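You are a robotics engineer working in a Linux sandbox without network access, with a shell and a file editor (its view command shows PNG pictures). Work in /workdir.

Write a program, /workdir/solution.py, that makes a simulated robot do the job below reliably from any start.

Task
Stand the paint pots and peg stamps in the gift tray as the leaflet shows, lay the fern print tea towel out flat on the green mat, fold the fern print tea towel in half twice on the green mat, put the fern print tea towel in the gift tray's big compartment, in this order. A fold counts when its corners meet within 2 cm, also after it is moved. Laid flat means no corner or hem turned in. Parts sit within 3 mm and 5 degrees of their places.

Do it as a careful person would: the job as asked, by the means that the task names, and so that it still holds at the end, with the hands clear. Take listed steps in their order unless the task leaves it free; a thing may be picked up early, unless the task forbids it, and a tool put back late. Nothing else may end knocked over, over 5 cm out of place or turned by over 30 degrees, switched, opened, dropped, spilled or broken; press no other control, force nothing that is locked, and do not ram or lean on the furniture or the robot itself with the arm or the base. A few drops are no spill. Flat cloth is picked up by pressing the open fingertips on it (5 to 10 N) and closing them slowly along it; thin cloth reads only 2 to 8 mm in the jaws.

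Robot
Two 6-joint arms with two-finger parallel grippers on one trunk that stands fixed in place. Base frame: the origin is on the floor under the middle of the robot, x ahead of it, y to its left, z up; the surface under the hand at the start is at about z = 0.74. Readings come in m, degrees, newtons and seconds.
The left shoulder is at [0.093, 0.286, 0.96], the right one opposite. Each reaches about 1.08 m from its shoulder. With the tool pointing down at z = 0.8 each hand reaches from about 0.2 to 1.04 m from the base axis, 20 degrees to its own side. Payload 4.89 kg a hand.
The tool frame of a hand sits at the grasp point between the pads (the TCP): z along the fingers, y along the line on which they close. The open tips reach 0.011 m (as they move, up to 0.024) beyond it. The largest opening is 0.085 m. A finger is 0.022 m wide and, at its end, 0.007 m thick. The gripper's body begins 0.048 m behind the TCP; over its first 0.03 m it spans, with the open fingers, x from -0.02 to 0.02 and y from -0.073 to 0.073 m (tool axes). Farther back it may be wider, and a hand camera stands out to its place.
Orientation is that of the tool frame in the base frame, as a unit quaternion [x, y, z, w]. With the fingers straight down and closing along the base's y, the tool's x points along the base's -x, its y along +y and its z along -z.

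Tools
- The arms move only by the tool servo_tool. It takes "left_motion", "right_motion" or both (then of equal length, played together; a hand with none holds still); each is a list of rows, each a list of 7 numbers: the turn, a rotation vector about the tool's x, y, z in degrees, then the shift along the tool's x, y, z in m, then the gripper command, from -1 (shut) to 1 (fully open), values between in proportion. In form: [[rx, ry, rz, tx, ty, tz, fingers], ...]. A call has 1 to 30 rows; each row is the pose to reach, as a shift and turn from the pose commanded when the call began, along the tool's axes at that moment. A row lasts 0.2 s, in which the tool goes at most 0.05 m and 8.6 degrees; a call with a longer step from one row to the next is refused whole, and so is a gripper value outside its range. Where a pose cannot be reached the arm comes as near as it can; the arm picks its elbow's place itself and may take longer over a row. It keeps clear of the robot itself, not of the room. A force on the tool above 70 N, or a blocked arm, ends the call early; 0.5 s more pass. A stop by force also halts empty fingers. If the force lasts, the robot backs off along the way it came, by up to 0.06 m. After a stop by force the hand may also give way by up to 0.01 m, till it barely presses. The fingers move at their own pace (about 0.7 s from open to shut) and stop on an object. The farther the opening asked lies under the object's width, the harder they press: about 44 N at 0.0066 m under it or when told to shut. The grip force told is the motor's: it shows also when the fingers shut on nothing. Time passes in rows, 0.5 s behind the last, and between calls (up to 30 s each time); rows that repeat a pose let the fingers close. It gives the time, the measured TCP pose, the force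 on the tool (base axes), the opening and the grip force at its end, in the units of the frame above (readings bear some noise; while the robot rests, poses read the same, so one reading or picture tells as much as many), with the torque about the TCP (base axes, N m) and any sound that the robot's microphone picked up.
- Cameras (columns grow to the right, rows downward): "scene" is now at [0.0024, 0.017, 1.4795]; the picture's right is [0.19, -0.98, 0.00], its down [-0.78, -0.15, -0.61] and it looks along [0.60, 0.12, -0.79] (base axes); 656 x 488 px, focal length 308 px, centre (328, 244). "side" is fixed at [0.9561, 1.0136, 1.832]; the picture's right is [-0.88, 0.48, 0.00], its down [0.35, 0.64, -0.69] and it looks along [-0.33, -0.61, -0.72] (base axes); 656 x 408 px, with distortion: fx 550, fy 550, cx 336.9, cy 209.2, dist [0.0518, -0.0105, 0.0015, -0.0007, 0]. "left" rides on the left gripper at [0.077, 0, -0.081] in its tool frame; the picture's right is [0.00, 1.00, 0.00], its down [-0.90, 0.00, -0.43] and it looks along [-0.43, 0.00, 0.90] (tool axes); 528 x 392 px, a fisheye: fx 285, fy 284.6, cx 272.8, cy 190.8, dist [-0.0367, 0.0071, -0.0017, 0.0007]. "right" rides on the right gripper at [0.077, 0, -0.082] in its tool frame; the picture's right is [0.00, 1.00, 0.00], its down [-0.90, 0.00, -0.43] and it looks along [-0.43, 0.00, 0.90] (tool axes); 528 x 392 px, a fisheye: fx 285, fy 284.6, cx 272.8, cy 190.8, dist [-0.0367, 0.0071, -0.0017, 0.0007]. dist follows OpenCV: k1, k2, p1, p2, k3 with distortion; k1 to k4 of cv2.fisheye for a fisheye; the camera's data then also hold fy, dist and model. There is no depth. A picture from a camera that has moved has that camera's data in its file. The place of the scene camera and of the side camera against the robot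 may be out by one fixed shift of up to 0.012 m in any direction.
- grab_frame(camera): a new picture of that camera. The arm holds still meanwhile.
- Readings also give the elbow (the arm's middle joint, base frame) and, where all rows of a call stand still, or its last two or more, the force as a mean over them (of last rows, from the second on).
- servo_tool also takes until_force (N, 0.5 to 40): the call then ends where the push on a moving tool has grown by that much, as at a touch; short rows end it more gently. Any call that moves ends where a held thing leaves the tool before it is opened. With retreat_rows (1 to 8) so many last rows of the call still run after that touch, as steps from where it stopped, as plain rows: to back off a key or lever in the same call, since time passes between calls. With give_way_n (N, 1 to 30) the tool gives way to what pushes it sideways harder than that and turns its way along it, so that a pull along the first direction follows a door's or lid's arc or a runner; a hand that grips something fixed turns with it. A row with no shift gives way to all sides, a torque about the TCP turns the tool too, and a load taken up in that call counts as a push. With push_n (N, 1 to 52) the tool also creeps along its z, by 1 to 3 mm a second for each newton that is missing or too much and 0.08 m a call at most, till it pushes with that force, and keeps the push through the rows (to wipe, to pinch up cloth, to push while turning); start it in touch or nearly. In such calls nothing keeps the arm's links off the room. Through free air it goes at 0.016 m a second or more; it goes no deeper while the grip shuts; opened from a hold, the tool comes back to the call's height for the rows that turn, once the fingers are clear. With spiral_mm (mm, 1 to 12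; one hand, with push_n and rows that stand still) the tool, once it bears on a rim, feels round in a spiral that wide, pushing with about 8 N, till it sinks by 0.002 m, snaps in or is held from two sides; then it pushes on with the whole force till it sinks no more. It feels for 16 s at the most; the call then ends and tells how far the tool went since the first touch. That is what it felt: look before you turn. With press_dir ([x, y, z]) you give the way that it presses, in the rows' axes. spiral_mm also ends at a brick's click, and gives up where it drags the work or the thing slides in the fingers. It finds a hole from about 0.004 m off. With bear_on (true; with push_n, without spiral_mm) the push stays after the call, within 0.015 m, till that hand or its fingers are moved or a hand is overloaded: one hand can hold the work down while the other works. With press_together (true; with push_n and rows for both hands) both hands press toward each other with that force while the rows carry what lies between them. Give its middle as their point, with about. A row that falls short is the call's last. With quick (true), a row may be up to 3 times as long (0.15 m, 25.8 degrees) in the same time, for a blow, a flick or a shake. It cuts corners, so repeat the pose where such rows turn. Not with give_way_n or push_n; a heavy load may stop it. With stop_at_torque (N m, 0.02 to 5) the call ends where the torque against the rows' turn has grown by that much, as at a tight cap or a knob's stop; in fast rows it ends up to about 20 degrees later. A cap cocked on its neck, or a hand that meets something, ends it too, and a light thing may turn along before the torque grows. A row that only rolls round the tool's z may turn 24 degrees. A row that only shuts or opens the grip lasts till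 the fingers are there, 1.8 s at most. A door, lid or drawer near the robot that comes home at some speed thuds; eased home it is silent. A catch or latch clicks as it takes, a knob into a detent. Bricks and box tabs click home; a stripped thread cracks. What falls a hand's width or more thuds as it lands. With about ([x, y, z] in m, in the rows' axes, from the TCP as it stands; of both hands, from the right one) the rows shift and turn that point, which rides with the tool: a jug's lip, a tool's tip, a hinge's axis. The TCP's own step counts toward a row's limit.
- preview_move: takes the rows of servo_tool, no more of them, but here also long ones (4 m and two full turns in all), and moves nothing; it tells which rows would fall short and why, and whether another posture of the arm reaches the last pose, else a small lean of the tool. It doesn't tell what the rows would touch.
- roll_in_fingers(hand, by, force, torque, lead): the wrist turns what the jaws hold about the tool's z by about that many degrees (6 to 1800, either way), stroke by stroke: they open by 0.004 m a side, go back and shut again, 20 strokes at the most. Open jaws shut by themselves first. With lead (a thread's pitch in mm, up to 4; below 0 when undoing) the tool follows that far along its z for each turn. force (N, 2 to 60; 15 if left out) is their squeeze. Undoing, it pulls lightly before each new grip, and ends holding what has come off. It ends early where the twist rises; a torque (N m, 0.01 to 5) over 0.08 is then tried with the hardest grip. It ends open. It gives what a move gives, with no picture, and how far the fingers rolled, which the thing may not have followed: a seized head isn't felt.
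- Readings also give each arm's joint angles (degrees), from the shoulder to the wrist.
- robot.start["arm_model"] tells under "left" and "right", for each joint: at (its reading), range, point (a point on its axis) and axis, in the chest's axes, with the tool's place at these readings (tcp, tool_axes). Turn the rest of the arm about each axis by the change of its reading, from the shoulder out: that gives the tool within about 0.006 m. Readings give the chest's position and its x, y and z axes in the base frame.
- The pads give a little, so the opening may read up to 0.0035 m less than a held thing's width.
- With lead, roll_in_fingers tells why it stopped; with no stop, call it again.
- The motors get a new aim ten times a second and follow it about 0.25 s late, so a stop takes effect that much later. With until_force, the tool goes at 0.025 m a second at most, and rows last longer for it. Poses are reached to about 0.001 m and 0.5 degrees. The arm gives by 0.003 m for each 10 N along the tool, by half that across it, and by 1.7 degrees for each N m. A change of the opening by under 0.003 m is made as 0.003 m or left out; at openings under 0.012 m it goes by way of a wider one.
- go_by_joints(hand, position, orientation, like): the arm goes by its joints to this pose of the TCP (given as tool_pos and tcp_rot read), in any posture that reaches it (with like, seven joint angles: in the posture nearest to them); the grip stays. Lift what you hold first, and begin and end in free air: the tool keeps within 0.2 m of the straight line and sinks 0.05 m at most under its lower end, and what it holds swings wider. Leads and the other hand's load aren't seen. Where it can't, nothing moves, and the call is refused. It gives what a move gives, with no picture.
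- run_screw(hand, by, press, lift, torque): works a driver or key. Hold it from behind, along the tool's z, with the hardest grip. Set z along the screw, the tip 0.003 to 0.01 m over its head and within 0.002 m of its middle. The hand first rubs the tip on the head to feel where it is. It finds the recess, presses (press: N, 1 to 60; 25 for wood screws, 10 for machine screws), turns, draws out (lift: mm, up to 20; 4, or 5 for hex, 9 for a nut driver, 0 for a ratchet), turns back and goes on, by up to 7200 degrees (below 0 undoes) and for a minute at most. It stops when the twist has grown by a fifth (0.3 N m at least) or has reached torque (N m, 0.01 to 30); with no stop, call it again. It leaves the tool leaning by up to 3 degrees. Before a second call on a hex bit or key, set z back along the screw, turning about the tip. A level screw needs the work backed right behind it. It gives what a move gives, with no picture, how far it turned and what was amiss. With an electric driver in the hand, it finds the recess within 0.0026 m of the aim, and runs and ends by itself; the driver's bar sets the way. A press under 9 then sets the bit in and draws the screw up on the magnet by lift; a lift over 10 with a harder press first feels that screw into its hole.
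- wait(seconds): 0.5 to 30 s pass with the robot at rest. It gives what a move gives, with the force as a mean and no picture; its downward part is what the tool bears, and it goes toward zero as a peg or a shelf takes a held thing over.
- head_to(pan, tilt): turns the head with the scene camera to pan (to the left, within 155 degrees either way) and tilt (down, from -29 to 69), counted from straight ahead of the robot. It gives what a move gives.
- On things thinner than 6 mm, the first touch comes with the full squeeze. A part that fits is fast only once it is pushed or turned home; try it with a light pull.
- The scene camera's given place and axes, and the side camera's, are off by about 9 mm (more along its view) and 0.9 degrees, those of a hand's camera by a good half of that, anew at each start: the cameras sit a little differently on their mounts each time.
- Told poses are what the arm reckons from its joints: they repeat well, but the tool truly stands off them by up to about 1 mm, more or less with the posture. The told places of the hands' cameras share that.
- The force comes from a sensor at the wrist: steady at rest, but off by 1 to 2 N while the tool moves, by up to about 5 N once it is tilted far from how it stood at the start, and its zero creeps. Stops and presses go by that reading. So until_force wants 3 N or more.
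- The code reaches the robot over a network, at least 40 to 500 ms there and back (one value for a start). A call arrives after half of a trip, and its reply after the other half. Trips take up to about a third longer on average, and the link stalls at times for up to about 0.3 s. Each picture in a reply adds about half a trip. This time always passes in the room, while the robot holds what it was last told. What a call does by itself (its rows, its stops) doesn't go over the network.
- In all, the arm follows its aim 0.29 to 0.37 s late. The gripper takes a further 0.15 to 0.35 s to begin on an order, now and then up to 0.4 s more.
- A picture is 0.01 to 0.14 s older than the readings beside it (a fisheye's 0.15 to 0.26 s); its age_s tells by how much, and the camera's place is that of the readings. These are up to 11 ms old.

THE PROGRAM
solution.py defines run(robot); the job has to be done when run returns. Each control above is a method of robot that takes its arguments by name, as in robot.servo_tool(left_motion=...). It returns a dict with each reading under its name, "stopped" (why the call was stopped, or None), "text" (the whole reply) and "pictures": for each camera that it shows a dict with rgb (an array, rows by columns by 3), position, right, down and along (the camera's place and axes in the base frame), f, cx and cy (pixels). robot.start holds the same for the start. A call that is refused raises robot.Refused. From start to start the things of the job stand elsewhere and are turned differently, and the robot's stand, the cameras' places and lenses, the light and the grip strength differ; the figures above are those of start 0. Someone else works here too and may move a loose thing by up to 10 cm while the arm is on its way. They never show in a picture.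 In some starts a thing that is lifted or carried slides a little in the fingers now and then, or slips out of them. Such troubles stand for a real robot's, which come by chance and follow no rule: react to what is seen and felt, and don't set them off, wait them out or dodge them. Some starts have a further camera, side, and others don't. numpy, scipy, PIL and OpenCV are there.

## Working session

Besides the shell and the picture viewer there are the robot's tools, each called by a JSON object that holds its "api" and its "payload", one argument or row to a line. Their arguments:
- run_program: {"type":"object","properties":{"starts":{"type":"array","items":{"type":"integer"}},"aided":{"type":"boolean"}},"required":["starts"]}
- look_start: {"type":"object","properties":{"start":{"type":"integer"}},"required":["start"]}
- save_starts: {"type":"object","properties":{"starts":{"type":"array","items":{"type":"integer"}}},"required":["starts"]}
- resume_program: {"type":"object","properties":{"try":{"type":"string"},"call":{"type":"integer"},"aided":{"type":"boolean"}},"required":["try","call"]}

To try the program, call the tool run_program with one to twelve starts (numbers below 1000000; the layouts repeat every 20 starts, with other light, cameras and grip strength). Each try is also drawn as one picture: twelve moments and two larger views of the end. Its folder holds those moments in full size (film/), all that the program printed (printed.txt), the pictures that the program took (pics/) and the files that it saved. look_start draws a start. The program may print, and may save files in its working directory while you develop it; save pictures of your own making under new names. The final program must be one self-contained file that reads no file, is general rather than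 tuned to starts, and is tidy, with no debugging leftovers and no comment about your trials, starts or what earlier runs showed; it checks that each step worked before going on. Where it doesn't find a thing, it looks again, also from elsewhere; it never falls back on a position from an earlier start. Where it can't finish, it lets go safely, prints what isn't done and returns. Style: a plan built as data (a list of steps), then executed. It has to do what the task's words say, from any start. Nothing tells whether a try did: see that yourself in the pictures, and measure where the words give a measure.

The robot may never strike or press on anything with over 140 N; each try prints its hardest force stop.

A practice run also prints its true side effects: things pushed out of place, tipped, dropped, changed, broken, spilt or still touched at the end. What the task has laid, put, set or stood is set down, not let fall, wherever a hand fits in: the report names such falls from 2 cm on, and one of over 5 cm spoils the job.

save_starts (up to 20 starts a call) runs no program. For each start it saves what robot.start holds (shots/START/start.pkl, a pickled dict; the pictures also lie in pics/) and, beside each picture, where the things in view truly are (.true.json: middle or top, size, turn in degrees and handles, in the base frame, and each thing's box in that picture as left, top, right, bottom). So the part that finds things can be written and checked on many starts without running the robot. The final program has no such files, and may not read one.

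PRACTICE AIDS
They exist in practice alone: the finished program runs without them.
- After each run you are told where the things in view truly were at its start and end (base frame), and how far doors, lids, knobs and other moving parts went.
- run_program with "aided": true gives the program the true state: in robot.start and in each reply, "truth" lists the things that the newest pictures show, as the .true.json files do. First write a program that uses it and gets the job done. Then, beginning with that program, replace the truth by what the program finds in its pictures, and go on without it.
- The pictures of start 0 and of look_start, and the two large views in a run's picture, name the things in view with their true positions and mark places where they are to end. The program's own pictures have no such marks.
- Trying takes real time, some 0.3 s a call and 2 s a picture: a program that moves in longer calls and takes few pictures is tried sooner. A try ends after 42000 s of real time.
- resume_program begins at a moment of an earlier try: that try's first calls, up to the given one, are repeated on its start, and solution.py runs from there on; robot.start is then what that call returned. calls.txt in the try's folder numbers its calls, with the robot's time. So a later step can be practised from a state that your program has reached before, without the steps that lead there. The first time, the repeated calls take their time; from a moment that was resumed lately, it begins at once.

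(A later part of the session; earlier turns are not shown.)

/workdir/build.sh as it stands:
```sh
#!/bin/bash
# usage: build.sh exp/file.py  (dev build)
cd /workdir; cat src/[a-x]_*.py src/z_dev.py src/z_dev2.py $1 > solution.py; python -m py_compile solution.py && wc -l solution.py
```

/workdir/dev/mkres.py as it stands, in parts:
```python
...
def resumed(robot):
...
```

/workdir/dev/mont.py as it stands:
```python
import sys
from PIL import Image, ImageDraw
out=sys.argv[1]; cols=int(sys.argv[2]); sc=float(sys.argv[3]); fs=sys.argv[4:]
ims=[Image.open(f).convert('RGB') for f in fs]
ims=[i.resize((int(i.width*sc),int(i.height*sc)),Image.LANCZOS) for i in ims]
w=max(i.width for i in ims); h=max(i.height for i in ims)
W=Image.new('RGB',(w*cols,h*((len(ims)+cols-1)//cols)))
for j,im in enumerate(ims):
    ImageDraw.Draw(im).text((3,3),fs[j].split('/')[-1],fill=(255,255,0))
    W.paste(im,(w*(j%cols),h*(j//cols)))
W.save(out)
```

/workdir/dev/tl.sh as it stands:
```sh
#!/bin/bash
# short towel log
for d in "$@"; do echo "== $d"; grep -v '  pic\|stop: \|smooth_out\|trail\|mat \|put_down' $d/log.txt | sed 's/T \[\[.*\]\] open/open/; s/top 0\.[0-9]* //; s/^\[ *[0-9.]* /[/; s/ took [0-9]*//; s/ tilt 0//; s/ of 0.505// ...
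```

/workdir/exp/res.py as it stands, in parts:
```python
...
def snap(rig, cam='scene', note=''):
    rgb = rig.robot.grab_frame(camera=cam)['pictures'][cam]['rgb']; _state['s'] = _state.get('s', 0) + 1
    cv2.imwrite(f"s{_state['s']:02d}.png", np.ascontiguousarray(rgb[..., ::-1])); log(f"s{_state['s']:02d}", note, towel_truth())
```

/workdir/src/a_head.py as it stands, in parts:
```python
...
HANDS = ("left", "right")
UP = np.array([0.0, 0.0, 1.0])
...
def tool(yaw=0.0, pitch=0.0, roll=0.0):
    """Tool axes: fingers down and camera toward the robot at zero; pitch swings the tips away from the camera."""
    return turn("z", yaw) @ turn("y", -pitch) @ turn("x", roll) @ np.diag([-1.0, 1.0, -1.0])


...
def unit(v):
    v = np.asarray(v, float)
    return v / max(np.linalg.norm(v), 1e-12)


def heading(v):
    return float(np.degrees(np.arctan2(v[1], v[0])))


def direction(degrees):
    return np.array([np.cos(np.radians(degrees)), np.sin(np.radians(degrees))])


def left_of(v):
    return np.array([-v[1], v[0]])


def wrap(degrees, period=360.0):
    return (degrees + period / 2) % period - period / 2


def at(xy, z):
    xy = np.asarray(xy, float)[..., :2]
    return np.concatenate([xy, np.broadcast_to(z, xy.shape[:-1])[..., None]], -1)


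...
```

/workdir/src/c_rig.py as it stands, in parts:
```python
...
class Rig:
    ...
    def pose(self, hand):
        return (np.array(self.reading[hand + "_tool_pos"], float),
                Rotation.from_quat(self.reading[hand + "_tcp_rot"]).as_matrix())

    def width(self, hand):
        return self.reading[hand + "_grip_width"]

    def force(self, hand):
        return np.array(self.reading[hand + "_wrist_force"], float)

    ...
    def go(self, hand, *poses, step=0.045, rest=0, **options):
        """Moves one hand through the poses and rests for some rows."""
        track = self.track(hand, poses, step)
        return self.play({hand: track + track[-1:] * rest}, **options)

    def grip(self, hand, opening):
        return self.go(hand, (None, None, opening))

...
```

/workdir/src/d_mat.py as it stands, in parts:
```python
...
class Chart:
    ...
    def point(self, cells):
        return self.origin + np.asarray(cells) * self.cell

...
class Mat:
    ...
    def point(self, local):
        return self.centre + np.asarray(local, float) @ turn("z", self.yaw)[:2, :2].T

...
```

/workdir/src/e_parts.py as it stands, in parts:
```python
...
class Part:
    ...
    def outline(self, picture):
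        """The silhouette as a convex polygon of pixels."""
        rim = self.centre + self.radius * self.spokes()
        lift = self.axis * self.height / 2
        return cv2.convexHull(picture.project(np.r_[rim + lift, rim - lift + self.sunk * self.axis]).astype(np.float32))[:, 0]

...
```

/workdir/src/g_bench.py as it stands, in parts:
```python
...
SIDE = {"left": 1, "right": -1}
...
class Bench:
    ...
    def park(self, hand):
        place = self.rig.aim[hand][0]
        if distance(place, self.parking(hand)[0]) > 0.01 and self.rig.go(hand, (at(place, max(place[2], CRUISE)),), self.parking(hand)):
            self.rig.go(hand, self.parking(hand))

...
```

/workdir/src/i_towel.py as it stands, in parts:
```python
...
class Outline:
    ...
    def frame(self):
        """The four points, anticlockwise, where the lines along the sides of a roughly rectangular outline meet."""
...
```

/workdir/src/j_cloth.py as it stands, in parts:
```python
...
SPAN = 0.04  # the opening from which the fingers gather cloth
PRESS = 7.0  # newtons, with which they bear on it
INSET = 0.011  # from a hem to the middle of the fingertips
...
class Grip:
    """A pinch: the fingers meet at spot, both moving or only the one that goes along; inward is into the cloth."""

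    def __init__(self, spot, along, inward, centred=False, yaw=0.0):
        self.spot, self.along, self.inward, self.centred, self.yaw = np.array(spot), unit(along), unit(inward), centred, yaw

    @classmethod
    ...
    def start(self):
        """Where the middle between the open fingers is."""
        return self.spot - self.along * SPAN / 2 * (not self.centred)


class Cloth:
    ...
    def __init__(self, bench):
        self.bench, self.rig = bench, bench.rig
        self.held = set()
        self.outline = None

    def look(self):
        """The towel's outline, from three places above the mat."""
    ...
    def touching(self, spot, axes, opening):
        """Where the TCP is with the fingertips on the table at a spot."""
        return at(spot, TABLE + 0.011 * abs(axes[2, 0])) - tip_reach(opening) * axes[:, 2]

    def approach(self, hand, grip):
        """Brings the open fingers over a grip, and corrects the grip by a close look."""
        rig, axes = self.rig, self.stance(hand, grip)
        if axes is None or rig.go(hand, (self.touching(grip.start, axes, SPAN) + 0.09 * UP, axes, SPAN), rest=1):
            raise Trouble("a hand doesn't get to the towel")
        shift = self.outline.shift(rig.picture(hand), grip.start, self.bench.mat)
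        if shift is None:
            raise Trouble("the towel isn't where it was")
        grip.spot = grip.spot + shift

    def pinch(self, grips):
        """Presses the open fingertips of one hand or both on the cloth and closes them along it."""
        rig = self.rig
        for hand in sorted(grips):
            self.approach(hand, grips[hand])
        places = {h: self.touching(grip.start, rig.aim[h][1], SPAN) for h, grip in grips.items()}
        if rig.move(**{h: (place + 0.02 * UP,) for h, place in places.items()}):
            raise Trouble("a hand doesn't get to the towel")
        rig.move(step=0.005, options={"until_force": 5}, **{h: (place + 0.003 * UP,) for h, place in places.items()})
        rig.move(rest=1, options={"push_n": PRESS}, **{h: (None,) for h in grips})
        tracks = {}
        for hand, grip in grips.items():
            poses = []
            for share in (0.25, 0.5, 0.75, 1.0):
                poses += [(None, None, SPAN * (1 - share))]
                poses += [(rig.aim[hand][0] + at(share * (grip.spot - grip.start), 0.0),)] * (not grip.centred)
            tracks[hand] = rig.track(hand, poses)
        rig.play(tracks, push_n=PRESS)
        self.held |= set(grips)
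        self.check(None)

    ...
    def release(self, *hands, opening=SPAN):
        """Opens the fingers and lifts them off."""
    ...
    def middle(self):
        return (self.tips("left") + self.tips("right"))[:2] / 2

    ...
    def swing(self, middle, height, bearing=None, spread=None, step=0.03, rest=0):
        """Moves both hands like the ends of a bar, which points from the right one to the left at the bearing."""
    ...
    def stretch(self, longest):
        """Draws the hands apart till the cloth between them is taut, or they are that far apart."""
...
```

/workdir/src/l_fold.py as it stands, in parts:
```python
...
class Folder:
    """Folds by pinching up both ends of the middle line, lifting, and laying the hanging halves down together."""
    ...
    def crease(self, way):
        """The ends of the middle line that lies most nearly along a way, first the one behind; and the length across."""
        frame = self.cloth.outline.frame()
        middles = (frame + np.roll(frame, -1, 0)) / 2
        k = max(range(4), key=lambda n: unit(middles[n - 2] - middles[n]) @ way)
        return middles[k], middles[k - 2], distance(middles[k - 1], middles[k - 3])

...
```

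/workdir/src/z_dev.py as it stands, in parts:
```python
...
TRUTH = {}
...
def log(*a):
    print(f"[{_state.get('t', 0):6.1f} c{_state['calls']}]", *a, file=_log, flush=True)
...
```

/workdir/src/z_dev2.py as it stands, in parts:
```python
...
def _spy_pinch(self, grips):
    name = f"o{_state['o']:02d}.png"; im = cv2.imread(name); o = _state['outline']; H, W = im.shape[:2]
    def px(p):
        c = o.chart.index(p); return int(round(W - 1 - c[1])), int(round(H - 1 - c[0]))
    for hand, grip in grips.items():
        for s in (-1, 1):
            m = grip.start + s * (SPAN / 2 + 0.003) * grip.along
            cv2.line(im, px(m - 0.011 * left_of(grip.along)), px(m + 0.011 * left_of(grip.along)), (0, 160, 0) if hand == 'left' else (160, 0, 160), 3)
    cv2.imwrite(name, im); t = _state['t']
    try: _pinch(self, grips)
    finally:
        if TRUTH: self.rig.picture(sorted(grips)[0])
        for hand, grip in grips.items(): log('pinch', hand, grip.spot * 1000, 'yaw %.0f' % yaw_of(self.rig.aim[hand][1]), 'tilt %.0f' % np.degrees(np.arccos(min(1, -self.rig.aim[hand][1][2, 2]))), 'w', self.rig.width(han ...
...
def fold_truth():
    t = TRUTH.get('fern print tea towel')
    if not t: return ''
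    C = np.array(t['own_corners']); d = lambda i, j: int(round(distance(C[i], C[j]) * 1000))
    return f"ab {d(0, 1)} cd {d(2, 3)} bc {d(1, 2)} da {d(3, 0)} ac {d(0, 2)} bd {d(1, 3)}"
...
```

```bash
cd /workdir && python dev/mkres.py 026_start7:253 026_start7:225 && cat > exp/r4.py <<'EOF'

def corners():
    return np.array(TRUTH['fern print tea towel']['own_corners'])
def trial(cloth, hand, spot, along, span, force, centred=True, steps=4, roll=0.0, note='', back=True):
    rig = cloth.rig; along = unit(along); spot = np.array(spot)
    yaw = wrap(heading(along) + 90, 180)
    axes = tool(yaw)
    if roll: axes = Rotation.from_rotvec(at(left_of(along), 0) * np.radians(roll)).as_matrix() @ axes
    start = spot - along * span / 2 * (not centred)
    place = cloth.touching(start, axes, span)
    rig.go(hand, (place + 0.06 * UP, axes, span), (place + 0.02 * UP,), rest=1)
    snap(rig, hand); c0 = corners()
    rig.go(hand, (place + 0.0 * UP,), step=0.005, until_force=5)
    rig.go(hand, (None,), rest=1, push_n=force); z0 = rig.pose(hand)[0][2] - place[2]
    poses = []
    for share in np.linspace(0, 1, steps + 1)[1:]:
        poses += [(None, None, span * (1 - share))]
        poses += [(rig.aim[hand][0] + at(share * (spot - start), 0.0),)] * (not centred)
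    rig.go(hand, *poses, push_n=force)
    F = rig.force(hand); z1 = rig.pose(hand)[0][2] - cloth.touching(spot, axes, 0)[2]
    down = rig.aim[hand][0]
    rig.go(hand, (down + 0.035 * UP,), step=0.01, rest=3); w = rig.width(hand)
    snap(rig, hand); c1 = corners(); snap(rig, 'scene')
    log('TRIAL', note, 'span', span, 'F', force, 'z %.1f %.1f' % (z0 * 1000, z1 * 1000), F, 'W', w, 'moved', np.round((c1 - c0) * 1000).astype(int).tolist())
    if back:
        rig.go(hand, (cloth.touching(spot, axes, 0) + 0.003 * UP,), step=0.01, rest=1)
        rig.go(hand, *[(cloth.touching(spot + (start - spot) * s, axes, span * s) + 0.002 * UP, None, span * s) for s in (0.25, 0.5, 0.75, 1)], rest=2)
        rig.go(hand, (place + 0.06 * UP,))
    return w

@guarded
def run(robot):
    name, bench, rig, cloth = resumed(robot)
    bench.park('left')
    X, Y = np.array([1.0, 0]), np.array([0, 1.0])
    trial(cloth, 'right', [0.66, 0.085], X, 0.04, 10, note='inset30')
    trial(cloth, 'right', [0.66, 0.075], X, 0.04, 20, note='inset20')
    trial(cloth, 'right', [0.66, 0.075], X, 0.07, 10, note='wide')
    trial(cloth, 'right', [0.75, 0.055 + 0.033], Y, 0.04, 7, centred=False, note='edge')
    trial(cloth, 'right', [0.57, 0.055 + 0.033], Y, 0.04, 7, centred=False, roll=-6, note='edge roll')
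EOF
cat exp/res.py exp/r4.py > exp/_r.py; ./build.sh exp/_r.py; python - <<'EOF'
import numpy as np
from scipy.spatial.transform import Rotation
along=np.array([0,1.0,0]); lo=np.array([-1.0,0,0])
R=Rotation.from_rotvec(lo*np.radians(-6)).as_matrix()
print(R@(-along*0.02))  # outer finger offset
EOF
```

```text
{'114.4': '021_start7:56', '243.6': '021_start8:111', '139.2': '021_start4:75', '188.9': '021_start17:93', '166.3': '021_start0:73', '493.3': '026_start7:253', '443.4': '026_start7:225'}
1896 solution.py
[ 0.         -0.01989044 -0.00209057]
```

{"api": "resume_program", "payload": {
  "try": "026_start7",
  "call": 253,
  "aided": true
}}

```text
start 7: the program ran to its end; ended at 605 s after 56 calls; force stops 0; side effects: none; picture: runs/027_start7/film.png
truly, at the start (base frame, m): gift tray middle [0.734, 0.566, 0.754], turned 127.0 degrees; teal fabric paint pot middle [0.715, -0.302, 0.771], turned -99.0 degrees; yellow fabric paint pot middle [0.58, -0.334, 0.771], turned -135.0 degrees; pink fabric paint pot middle [0.577, -0.232, 0.771], turned -84.0 degrees; blue fabric paint pot middle [0.761, -0.367, 0.771], turned 17.0 degrees; green peg stamp middle [0.657, -0.354, 0.771], turned -16.0 degrees; red peg stamp middle [0.761, -0.235, 0.771], turned -138.0 degrees; black peg stamp middle [0.656, -0.263, 0.771], turned 1.0 degrees; fern print tea towel middle [0.668, 0.006, 0.758], its own corners [[0.771, 0.07, 0.753], [0.707, -0.028, 0.741], [0.635, -0.099, 0.741], [0.66, 0.118, 0.765]], 26% lying open; green mat top [0.675, 0.07, 0.74], turned -90.0 degrees; gift tray's big compartment top [0.782, 0.601, 0.745], turned 127.0 degrees; small parts board middle [0.685, -0.29, 0.744], turned -90.0 degrees
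truly, at the end (base frame, m): gift tray middle [0.734, 0.566, 0.754], turned 127.0 degrees; teal fabric paint pot middle [0.715, -0.302, 0.771], turned -99.0 degrees; yellow fabric paint pot middle [0.58, -0.334, 0.771], turned -135.0 degrees; pink fabric paint pot middle [0.577, -0.232, 0.771], turned -84.0 degrees; blue fabric paint pot middle [0.761, -0.367, 0.771], turned 17.0 degrees; green peg stamp middle [0.657, -0.354, 0.771], turned -16.0 degrees; red peg stamp middle [0.761, -0.235, 0.771], turned -138.0 degrees; black peg stamp middle [0.656, -0.263, 0.771], turned 1.0 degrees; fern print tea towel middle [0.666, 0.12, 0.744], its own corners [[0.546, 0.012, 0.742], [0.552, 0.015, 0.752], [0.779, 0.011, 0.741], [0.774, 0.016, 0.741]], 45% lying open; green mat top [0.675, 0.07, 0.74], turned -90.0 degrees; gift tray's big compartment top [0.782, 0.601, 0.745], turned 127.0 degrees; small parts board middle [0.685, -0.29, 0.744], turned -90.0 degrees; gift set leaflet middle [1.024, 0.077, 0.873], turned -95.0 degrees
t 605.3 real 2149
```

```bash
cd /workdir; grep -v pic runs/027_start7/log.txt | cut -c1-250; cd runs/027_start7; python ../../dev/mont.py ../../dev/m.png 4 0.7 s02.png s05.png s08.png s11.png s14.png s03.png s06.png s09.png s12.png s15.png
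```

```text
[ 493.3 c0] resumed 026_start7:253 493.3 set()
[ 503.0 c4]    stop: stopped in row 5 (right hand): touch  ([0.6615, 0.0848, 0.765], [-0.6, -0.5, 1.6], 0.0397)
[ 513.8 c9] TRIAL inset30 span 0.04 F 10 z 2.8 2.6 [ 0.  -1.3  9.2] W 0.0031 moved [[18, -13, 0], [20, -12, 0], [-28, -17, -1], [-26, -18, 1]]
[ 523.8 c15]    stop: stopped in row 5 (right hand): touch  ([0.6601, 0.0752, 0.7656], [-0.3, -0.7, 1.5], 0.04)
[ 534.8 c20] TRIAL inset20 span 0.04 F 20 z 2.9 3.1 [-1.8 -1.  20.9] W 0.004 moved [[11, -8, 0], [11, -7, 0], [-21, -11, 0], [-25, -11, 0]]
[ 544.8 c26]    stop: stopped in row 4 (right hand): touch  ([0.6605, 0.0751, 0.7585], [0.0, -0.5, 1.4], 0.0707)
[ 553.2 c31] TRIAL wide span 0.07 F 10 z 2.9 2.8 [-1.7  1.  10.4] W 0.0047 moved [[43, -24, 4], [48, -17, 4], [-48, -16, -1], [-45, -16, 0]]
[ 565.2 c37]    stop: stopped in row 5 (right hand): touch  ([0.7507, 0.0677, 0.7655], [-0.4, -0.7, 1.3], 0.0403)
[ 577.4 c42] TRIAL edge span 0.04 F 7 z 3.2 3.1 [-0.7 -2.7  7.3] W 0.0031 moved [[0, 0, 0], [0, 0, 0], [8, 45, 9], [4, 44, 7]]
[ 587.5 c48]    stop: stopped in row 4 (right hand): touch  ([0.5709, 0.0652, 0.7672], [-0.1, 0.0, 1.4], 0.04)
[ 599.3 c53] TRIAL edge roll span 0.04 F 7 z 5.1 3.1 [ 0.3 -2.5  7.7] W 0.0 moved [[-11, 32, -1], [-7, 23, 1], [-3, -1, 0], [-4, -1, -1]]
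```

View /workdir/dev/m.png

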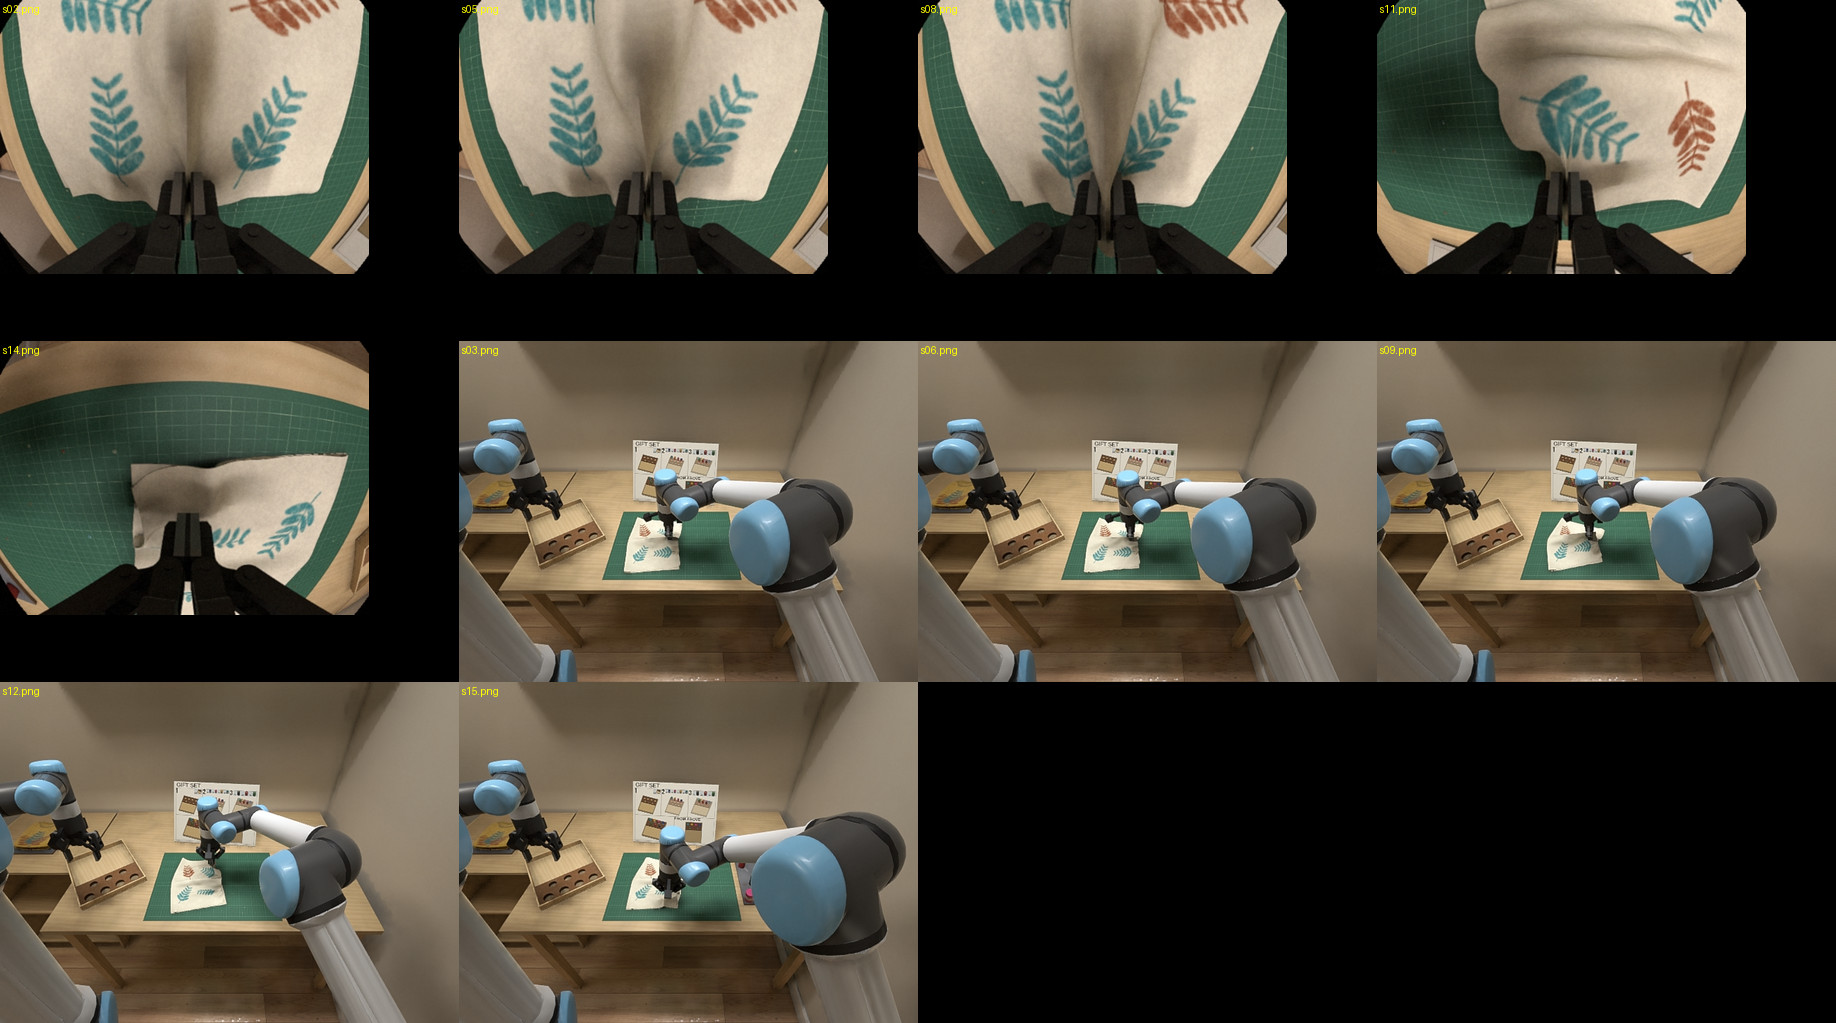

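```bash
cd /workdir && python - <<'EOF'
from PIL import Image
d='runs/027_start7/'
a=Image.open(d+'s13.png').crop((120,110,330,300)).resize((840,760),Image.LANCZOS)
b=Image.open(d+'s04.png').crop((40,200,200,345)).resize((840,760),Image.LANCZOS)
W=Image.new('RGB',(1680,760)); W.paste(a,(0,0)); W.paste(b,(840,0)); W.save('dev/m.png')
EOF
dev/tl.sh runs/026_start7 runs/026_start18 | cut -c1-170
```

```text
== runs/026_start7
[c20] o01 0.26 [3.1, 3.6, 4.0, 4] [221. 202.] open 0.26 sides [118, 101, 220, 122]
[c27] pinch left [644.1 86] yaw -3 w 0.0031 d [-7, 3, 3] [ 0.4 -0]
[c35] o02 0.41 [0.7, 4.2, 4.5, 5] [179. 470.] open 0.4 sides [191, 162, 268, 234]
[c42] pinch right [599. -12] yaw 24 w 0.0028 b [-16, -9, -1] [1.3 1]
[c47] stretch 0.375 -> 0.476 [0.0028, 0.0025] ['d [-8, 6, 9]', 'b [-18, -11, -4]']
[c60] o03 0.57 [0.1, 3.9, 4.2, 5] [242. 445.] open 0.57 sides [405, 155, 343, 215]
[c67] pinch left [623.6 139] yaw 24 w 0.0025 a [10, 1, 1] [1.2 0]
[c72] stretch 0.339 -> 0.384 [0.0025, 0.0025] ['a [10, 0, 0]', 'b [-16, -10, -1]']
[c87] o04 0.92 [0.2, 0.5, 1.6, 1] [440. 299.] open 0.91 sides [417, 193, 433, 291]
[c96] pinch left [519.4 237] yaw -3 w 0.0068 a [12, 5, 2] [2.2 0] [1.1 1]
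[c96] pinch right [527.5 -99] yaw 2 w 0.0068 b [-20, -13, 3]
[c101] stretch 0.322 -> 0.371 [0.0025, 0.0028] ['a [11, 0, 6]', 'b [-12, -3, 43]']
[c116] o05 0.95 [0.4, 1.4, 1.6, 2] [441. 296.] open 0.94 sides [394, 199, 435, 290]
[c125] pinch left [511.9 235] yaw -1 w 0.0028 a [3, 0, -1] [1.7 1] [-0.6 2]
[c125] pinch right [ 502.3 -107] yaw -1 w 0.0015 b [-58, 4, 1]
[c130] stretch 0.328 -> 0.372 [0.0028, 0.0015] ['a [3, 0, 0]', 'b [-19, -19, 44]']
[c145] o06 0.96 [0.3, 1.0, 1.1, 1] [439. 298.] open 0.95 sides [391, 207, 432, 288]
[c154] pinch left [526.4 223] yaw -2 w 0.0028 a [10, 13, 2] [ 2. -0] [0.5 1]
[c154] pinch right [ 545. -118] yaw 3 w 0.0025 b [-28, 17, 2]
[c159] stretch 0.326 -> 0.354 [0.0028, 0.0025] ['a [11, 4, 16]', 'b [17, -19, 47]']
[c174] o07 0.96 [0.6, 0.7, 1.4, 1] [438. 303.] open 0.94 sides [405, 203, 434, 290]
[c182] CHECK the towel isn't in the fingers {'right': (0.0, [498.0, -88.0, 765]), 'left': (0.0028, [520.0, 251.0, 765])} None [1.5 0] [-0.4 2]
[c183] pinch left [520.5 251] yaw -4 w 0.0028 a [9, 0, 1]
[c183] pinch right [497.5 -87] yaw -3 w 0.0 b [-58, -15, 1]
[c196] o08 0.89 [0.6, 1.6, 2.4, 3] [436. 293.] open 0.87 sides [327, 204, 434, 250]
[c205] pinch left [793.5 216] yaw -8 w 0.0019 d [3, 0, -12] [ 0.3 -0] [ 0.7 -0]
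[c205] pinch right [ 740.6 -138] yaw -11 w 0.0031 c [-7, 0, 1]
[c210] stretch 0.343 -> 0.395 [0.0019, 0.0028] ['d [3, 0, -12]', 'c [-8, 0, 1]']
[c225] o09 1.01 [0.4, 0.9, 1.0, 1] [300. 439.] open 0.99 sides [427, 283, 428, 293]
[c234] pinch left [795.8 60] yaw 0 w 0.0028 c [-14, -194, 1] [ 0.4 -0] [ 2.5 -0]
[c234] pinch right [528.5 57] yaw 1 w 0.0028 b [6, -196, -6]
[c238] stretch 0.268 -> 0.271 of 0.283 [0.0028, 0.0028] ['c [-11, -3, 197]', 'a [12, 6, 201]']
[c253] o10 0.52 [1.1, 1.6, 1.6, 1] [305. 222.] open 0.51 sides [16, 285, 3, 296]
[c253] FOLD1 ab 16 cd 3 bc 285 da 296 ac 297 bd 284 [[512.4 49]
 [814.3 49]
 [810.8 271]
 [507.6 265]]
[c262] pinch left [660.4 254] yaw -89 w 0.0047 b [-198, -122, -8] [1. 0] [2. 0]
[c262] pinch right [665.1 63] yaw 91 w 0.0028 b [7, 124, -8]
[c266] stretch 0.191 -> 0.191 of 0.206 [0.0047, 0.0028] ['d [-110, 70, 156]', 'b [5, 5, 126]']
[c281] o11 0.32 [0.4, 1.5, 1.5, 2] [225. 254.] open 0.32 sides [84, 12, 161, 127]
[c281] FOLD2 ab 84 cd 161 bc 12 da 127 ac 95 bd 155 [[552.2 -11]
 [761.6 23]
 [753.4 250. ]
 [557.5 225]]
== runs/026_start18
[c20] o01 0.25 [0.7, 2.0, 4.3, 6] [199. 222.] open 0.26 sides [118, 108, 227, 182]
[c27] pinch left [636.9 -36] yaw 47 w 0.0024 d [-11, 11, 1] [0.2 0]
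[c35] o02 0.43 [1.5, 4.8, 9.0, 12] [482. 168.] open 0.4 sides [273, 170, 280, 185]
[c42] pinch right [ 720.6 -168] yaw -13 w 0.0027 b [-8, -15, 1] [-0.4 1. ]
[c47] stretch 0.375 -> 0.495 [0.0027, 0.0027] ['d [-6, 7, 16]', 'b [5, -12, 17]']
[c60] o03 0.49 [0.1, 0.2, 2.0, 2] [406. 265.] open 0.55 sides [374, 215, 361, 256]
[c67] pinch left [671.9 -43] yaw -20 w 0.0024 a [-9, 0, 1] [-0.1 0]
[c72] stretch 0.305 -> 0.368 [0.0024, 0.0027] ['a [-9, 0, 0]', 'b [9, -10, 19]']
[c87] o04 0.96 [0.2, 0.5, 0.7, 3] [299. 440.] open 0.94 sides [396, 243, 436, 294]
[c96] pinch left [528. 74] yaw 4 w 0.0027 d [7, 1, -1] [ 0.3 -0] [-0.5 0]
[c96] pinch right [ 553.7 -281] yaw 7 w 0.0024 c [8, 0, 0]
[c101] stretch 0.343 -> 0.377 [0.0027, 0.0024] ['d [7, 0, -1]', 'c [9, 0, -1]']
[c116] o05 1.00 [0.3, 1.7, 2.2, 2] [441. 299.] open 0.99 sides [427, 284, 400, 290]
[c125] pinch left [800.3 96] yaw -0 w 0.0024 a [-7, 0, 1] [-0.2 -0] [-0.6 1]
[c125] pinch right [ 797.4 -258] yaw -1 w 0.0085 b [4, -3, 0]
[c130] stretch 0.340 -> 0.378 [0.0024, 0.0027] ['a [-8, 1, 0]', 'b [6, -1, -2]']
[c145] o06 1.01 [0.7, 0.8, 1.7, 2] [300. 439.] open 0.99 sides [413, 281, 428, 292]
[c154] pinch left [526.1 87] yaw 2 w 0.0027 d [6, 0, -3] [0.8 0] [0. 0]
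[c154] pinch right [ 529.4 -258] yaw 0 w 0.0027 c [8, 0, 0]
[c159] stretch 0.331 -> 0.367 [0.0027, 0.0024] ['d [5, 0, -3]', 'c [9, 0, 1]']
[c174] o07 0.99 [0.5, 2.0, 2.0, 4] [299. 440.] open 0.98 sides [429, 282, 395, 285]
[c183] pinch left [787.4 107] yaw 6 w 0.0027 a [-10, 1, 0] [-0.1 -0] [-0.7 1]
[c183] pinch right [ 798.2 -248] yaw 2 w 0.0024 b [8, 0, 1]
[c188] stretch 0.341 -> 0.378 [0.0027, 0.0024] ['a [-11, 1, 0]', 'b [9, 0, 1]']
[c203] o08 1.00 [0.6, 1.2, 1.5, 3] [299. 437.] open 0.97 sides [411, 283, 425, 292]
[c212] pinch left [529.3 87. ] yaw -4 w 0.0027 d [11, 3, 2] [-0.1 -0. ] [-0.8 0]
[c212] pinch right [ 528.7 -256] yaw -1 w 0.0027 c [7, 0, 0]
[c217] stretch 0.328 -> 0.362 [0.0027, 0.0027] ['d [2, 9, 12]', 'c [8, 0, 0]']
[c232] o09 1.00 [0.1, 1.0, 1.4, 2] [300. 442.] open 0.98 sides [428, 283, 417, 282]
[c241] pinch left [517.2 98] yaw -10 w 0.002 d [11, 11, 1] [ 1.5 -0] [ 0.8 -0]
[c241] pinch right [ 529.6 -234] yaw -1 w 0.0027 c [12, 0, 2]
[c246] stretch 0.317 -> 0.362 [0.002, 0.0027] ['d [-9, 13, 18]', 'c [12, 0, 1]']
```

View /workdir/dev/m.png

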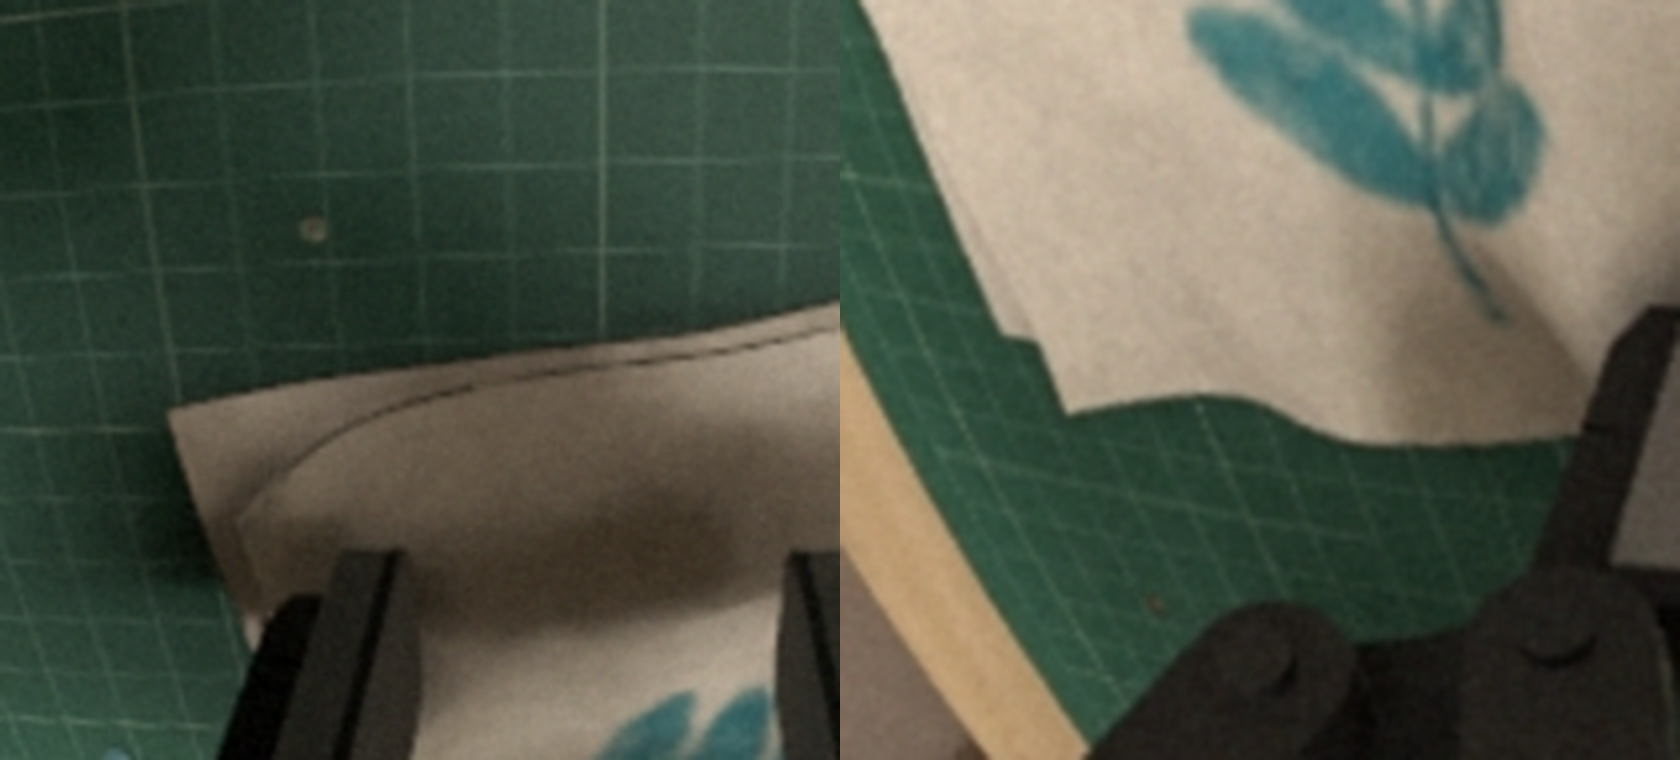

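```bash
cd /workdir && python - <<'EOF'
import re
p='src/j_cloth.py'; s=open(p).read()
s=s.replace('''    def __init__(self, spot, along, inward, centred=False, yaw=0.0):
        self.spot, self.along, self.inward, self.centred, self.yaw = np.array(spot), unit(along), unit(inward), centred, yaw
''','''    def __init__(self, spot, along, inward, centred=False, yaw=0.0, span=SPAN):
        self.spot, self.along, self.inward = np.array(spot), unit(along), unit(inward)
        self.centred, self.yaw, self.span = centred, yaw, span
''')
s=s.replace("self.along * SPAN / 2 * (not self.centred)","self.along * self.span / 2 * (not self.centred)")
s=s.replace("rig.go(hand, (self.touching(grip.start, axes, SPAN) + 0.09 * UP, axes, SPAN), rest=1)","rig.go(hand, (self.touching(grip.start, axes, SPAN) + 0.09 * UP, axes, grip.span), rest=1)")
s=s.replace("places = {h: self.touching(grip.start, rig.aim[h][1], SPAN) for h, grip in grips.items()}","places = {h: self.touching(grip.start, rig.aim[h][1], grip.span) for h, grip in grips.items()}")
s=s.replace("poses += [(None, None, SPAN * (1 - share))]","poses += [(None, None, grip.span * (1 - share))]")
s=s.replace("PRESS = 7.0","PRESS = 9.0")
open(p,'w').write(s)
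p='src/z_dev2.py'; s=open(p).read()
s=s.replace("(SPAN / 2 + 0.003)","(grip.span / 2 + 0.003)")
open(p,'w').write(s)
EOF
cat > exp/r5.py <<'EOF'

@guarded
def run(robot):
    name, bench, rig, cloth = resumed(robot); mat = bench.mat
    cloth.look(); f = Folder(cloth)
    right, left, across = f.crease(direction(mat.yaw + 90))
    along = unit(left - right); span = 0.07
    grips = {hand: Grip(end - SIDE[hand] * 0.022 * along, left_of(along), -SIDE[hand] * along, True, -90.0 * SIDE[hand], span)
             for hand, end in (("left", left), ("right", right))}
    way, end, lead = left_of(along), mat.point([-0.1, 0.04]), 0.06
    cloth.pinch(grips); snap(rig, 'scene', 'pinched')
    depth, spread = across / 2 - (span / 2 - 0.002), cloth.spread()
    cloth.swing(cloth.middle(), depth + 0.03); snap(rig, 'scene', 'lifted'); log(fold_truth())
    cloth.stretch(spread + 0.015)
    for back, height, step, rest in ((depth + lead, depth + 0.03, 0.03, 3), (depth + lead - 0.02, depth - 0.02, 0.015, 0),
                                     (depth - 0.01, depth - 0.04, 0.02, 0), (0.0, 0.022, 0.02, 1)):
        cloth.swing(end - back * way, height, step=step, rest=rest); snap(rig, 'left', 'lay'); log(fold_truth())
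    cloth.swing(end + 0.004 * way, 0.008, step=0.01); snap(rig, 'left', 'down'); log(fold_truth())
    cloth.release(*HANDS, opening=0.03); snap(rig, 'left', 'released')
    cloth.look(); log('FOLD2', fold_truth(), cloth.outline.frame() * 1000); snap(rig, 'scene', 'end')
EOF
cat exp/res.py exp/r5.py > exp/_r.py; ./build.sh exp/_r.py
```

```text
1877 solution.py
```

{"api": "resume_program", "payload": {
  "try": "026_start7",
  "call": 253,
  "aided": true
}}

```text
start 7: the program ran to its end; ended at 559 s after 43 calls; force stops 0; side effects: none; picture: runs/028_start7/film.png
truly, at the start (base frame, m): gift tray middle [0.734, 0.566, 0.754], turned 127.0 degrees; teal fabric paint pot middle [0.715, -0.302, 0.771], turned -99.0 degrees; yellow fabric paint pot middle [0.58, -0.334, 0.771], turned -135.0 degrees; pink fabric paint pot middle [0.577, -0.232, 0.771], turned -84.0 degrees; blue fabric paint pot middle [0.761, -0.367, 0.771], turned 17.0 degrees; green peg stamp middle [0.657, -0.354, 0.771], turned -16.0 degrees; red peg stamp middle [0.761, -0.235, 0.771], turned -138.0 degrees; black peg stamp middle [0.656, -0.263, 0.771], turned 1.0 degrees; fern print tea towel middle [0.668, 0.006, 0.758], its own corners [[0.771, 0.07, 0.753], [0.707, -0.028, 0.741], [0.635, -0.099, 0.741], [0.66, 0.118, 0.765]], 26% lying open; green mat top [0.675, 0.07, 0.74], turned -90.0 degrees; gift tray's big compartment top [0.782, 0.601, 0.745], turned 127.0 degrees; small parts board middle [0.685, -0.29, 0.744], turned -90.0 degrees
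truly, at the end (base frame, m): gift tray middle [0.734, 0.566, 0.754], turned 127.0 degrees; teal fabric paint pot middle [0.715, -0.302, 0.771], turned -99.0 degrees; yellow fabric paint pot middle [0.58, -0.334, 0.771], turned -135.0 degrees; pink fabric paint pot middle [0.577, -0.232, 0.771], turned -84.0 degrees; blue fabric paint pot middle [0.761, -0.367, 0.771], turned 17.0 degrees; green peg stamp middle [0.657, -0.354, 0.771], turned -16.0 degrees; red peg stamp middle [0.761, -0.235, 0.771], turned -138.0 degrees; black peg stamp middle [0.656, -0.263, 0.771], turned 1.0 degrees; fern print tea towel middle [0.615, 0.112, 0.746], its own corners [[0.702, 0.024, 0.741], [0.675, 0.015, 0.741], [0.693, 0.009, 0.742], [0.692, 0.013, 0.743]], 27% lying open; green mat top [0.675, 0.07, 0.74], turned -90.0 degrees; gift tray's big compartment top [0.782, 0.601, 0.745], turned 127.0 degrees; small parts board middle [0.685, -0.29, 0.744], turned -90.0 degrees; gift set leaflet middle [1.024, 0.077, 0.873], turned -95.0 degrees
t 557.8 real 294
```

```bash
cd /workdir; grep -v 'pic\|shift' runs/028_start7/log.txt | cut -c1-210; cd runs/028_start7; python ../../dev/mont.py ../../dev/m.png 4 0.8 s01.png s02.png s04.png s05.png s06.png s07.png s08.png s09.png s10.png o02.png
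```

```text
[ 493.3 c0] resumed 026_start7:253 493.3 set()
[ 500.8 c6] o01 area 0.52 [1.0, 1.3, 1.6, 1.7] [305. 222.] T [[514, 57, 741], [526, 53, 750], [811, 56, 744], [810, 59, 743]] open 0.51 top 0.754 sides [16, 285, 3, 296]
[ 522.6 c15] pinch left [660.2 247.3] yaw -89 tilt 0 w 0.0065 took 22 b [-188, -111, -9]
[ 522.6 c15] pinch right [664.9  71.1] yaw 91 tilt 0 w 0.004 took 22 b [14, 113, -8]
[ 522.6 c16] s01 pinched T [[540, 58, 741], [554, 57, 751], [782, 55, 743], [782, 58, 743]] open 0.42 top 0.771 sides [17, 228, 3, 242]
[ 525.2 c18] s02 lifted T [[658, 67, 747], [653, 59, 772], [666, 56, 768], [663, 59, 768]] open 0.07 top 0.911 sides [27, 14, 4, 23]
[ 525.2 c18] ab 27 cd 4 bc 14 da 23 ac 25 bd 11
[ 526.9 c19]    stop: stopped in row 3 (right hand): touch  ([0.6609, 0.2482, 0.9074], [0.1, -2.3, -0.2], 0.0037) ([0.6656, 0.0707, 0.9071], [0.0, 2.1, -0.7], 0.004)
[ 528.0 c21] stretch 0.176 -> 0.174 of 0.191 [0.0037, 0.004] ['b [-186, -5, 113]', 'b [13, 6, 112]']
[ 530.6 c23] s04 lay T [[750, 21, 751], [747, 13, 777], [760, 9, 772], [755, 13, 772]] open 0.08 top 0.915 sides [27, 14, 6, 23]
[ 530.6 c23] ab 27 cd 6 bc 14 da 23 ac 26 bd 9
[ 532.7 c25] s05 lay T [[757, 21, 741], [717, 12, 741], [766, 9, 748], [765, 17, 742]] open 0.16 top 0.866 sides [41, 50, 10, 9]
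[ 532.7 c25] ab 41 cd 10 bc 50 da 9 ac 17 bd 48
[ 534.5 c27] s06 lay T [[755, 21, 741], [719, 12, 741], [765, 8, 741], [763, 17, 744]] open 0.17 top 0.846 sides [37, 46, 10, 9]
[ 534.5 c27] ab 37 cd 10 bc 46 da 9 ac 16 bd 44
[ 537.3 c29] s07 lay T [[702, 23, 741], [675, 14, 741], [693, 8, 742], [693, 13, 743]] open 0.23 top 0.79 sides [28, 19, 5, 14]
[ 537.3 c29] ab 28 cd 5 bc 19 da 14 ac 18 bd 18
[ 539.0 c31] s08 down T [[702, 24, 741], [675, 15, 741], [692, 9, 742], [693, 13, 743]] open 0.23 top 0.781 sides [28, 18, 4, 14]
[ 539.0 c31] ab 28 cd 4 bc 18 da 14 ac 18 bd 18
[ 544.0 c34] s09 released T [[702, 24, 741], [675, 15, 741], [693, 9, 742], [692, 13, 743]] open 0.27 top 0.779 sides [28, 19, 4, 15]
[ 557.8 c42] o02 area 0.27 [1.7, 2.9, 3.6, 3.7] [162. 230.] T [[702, 24, 741], [675, 15, 741], [693, 9, 742], [692, 13, 743]] open 0.27 top 0.779 sides [28, 19, 4, 15]
[ 557.8 c42] FOLD2 ab 28 cd 4 bc 19 da 15 ac 18 bd 17 [[538.   -3.8]
 [701.5   5.7]
 [685.8 234. ]
 [538.2 213.1]]
[ 557.8 c43] s10 end T [[702, 24, 741], [675, 15, 741], [693, 9, 742], [692, 13, 743]] open 0.27 top 0.779 sides [28, 19, 4, 15]
```

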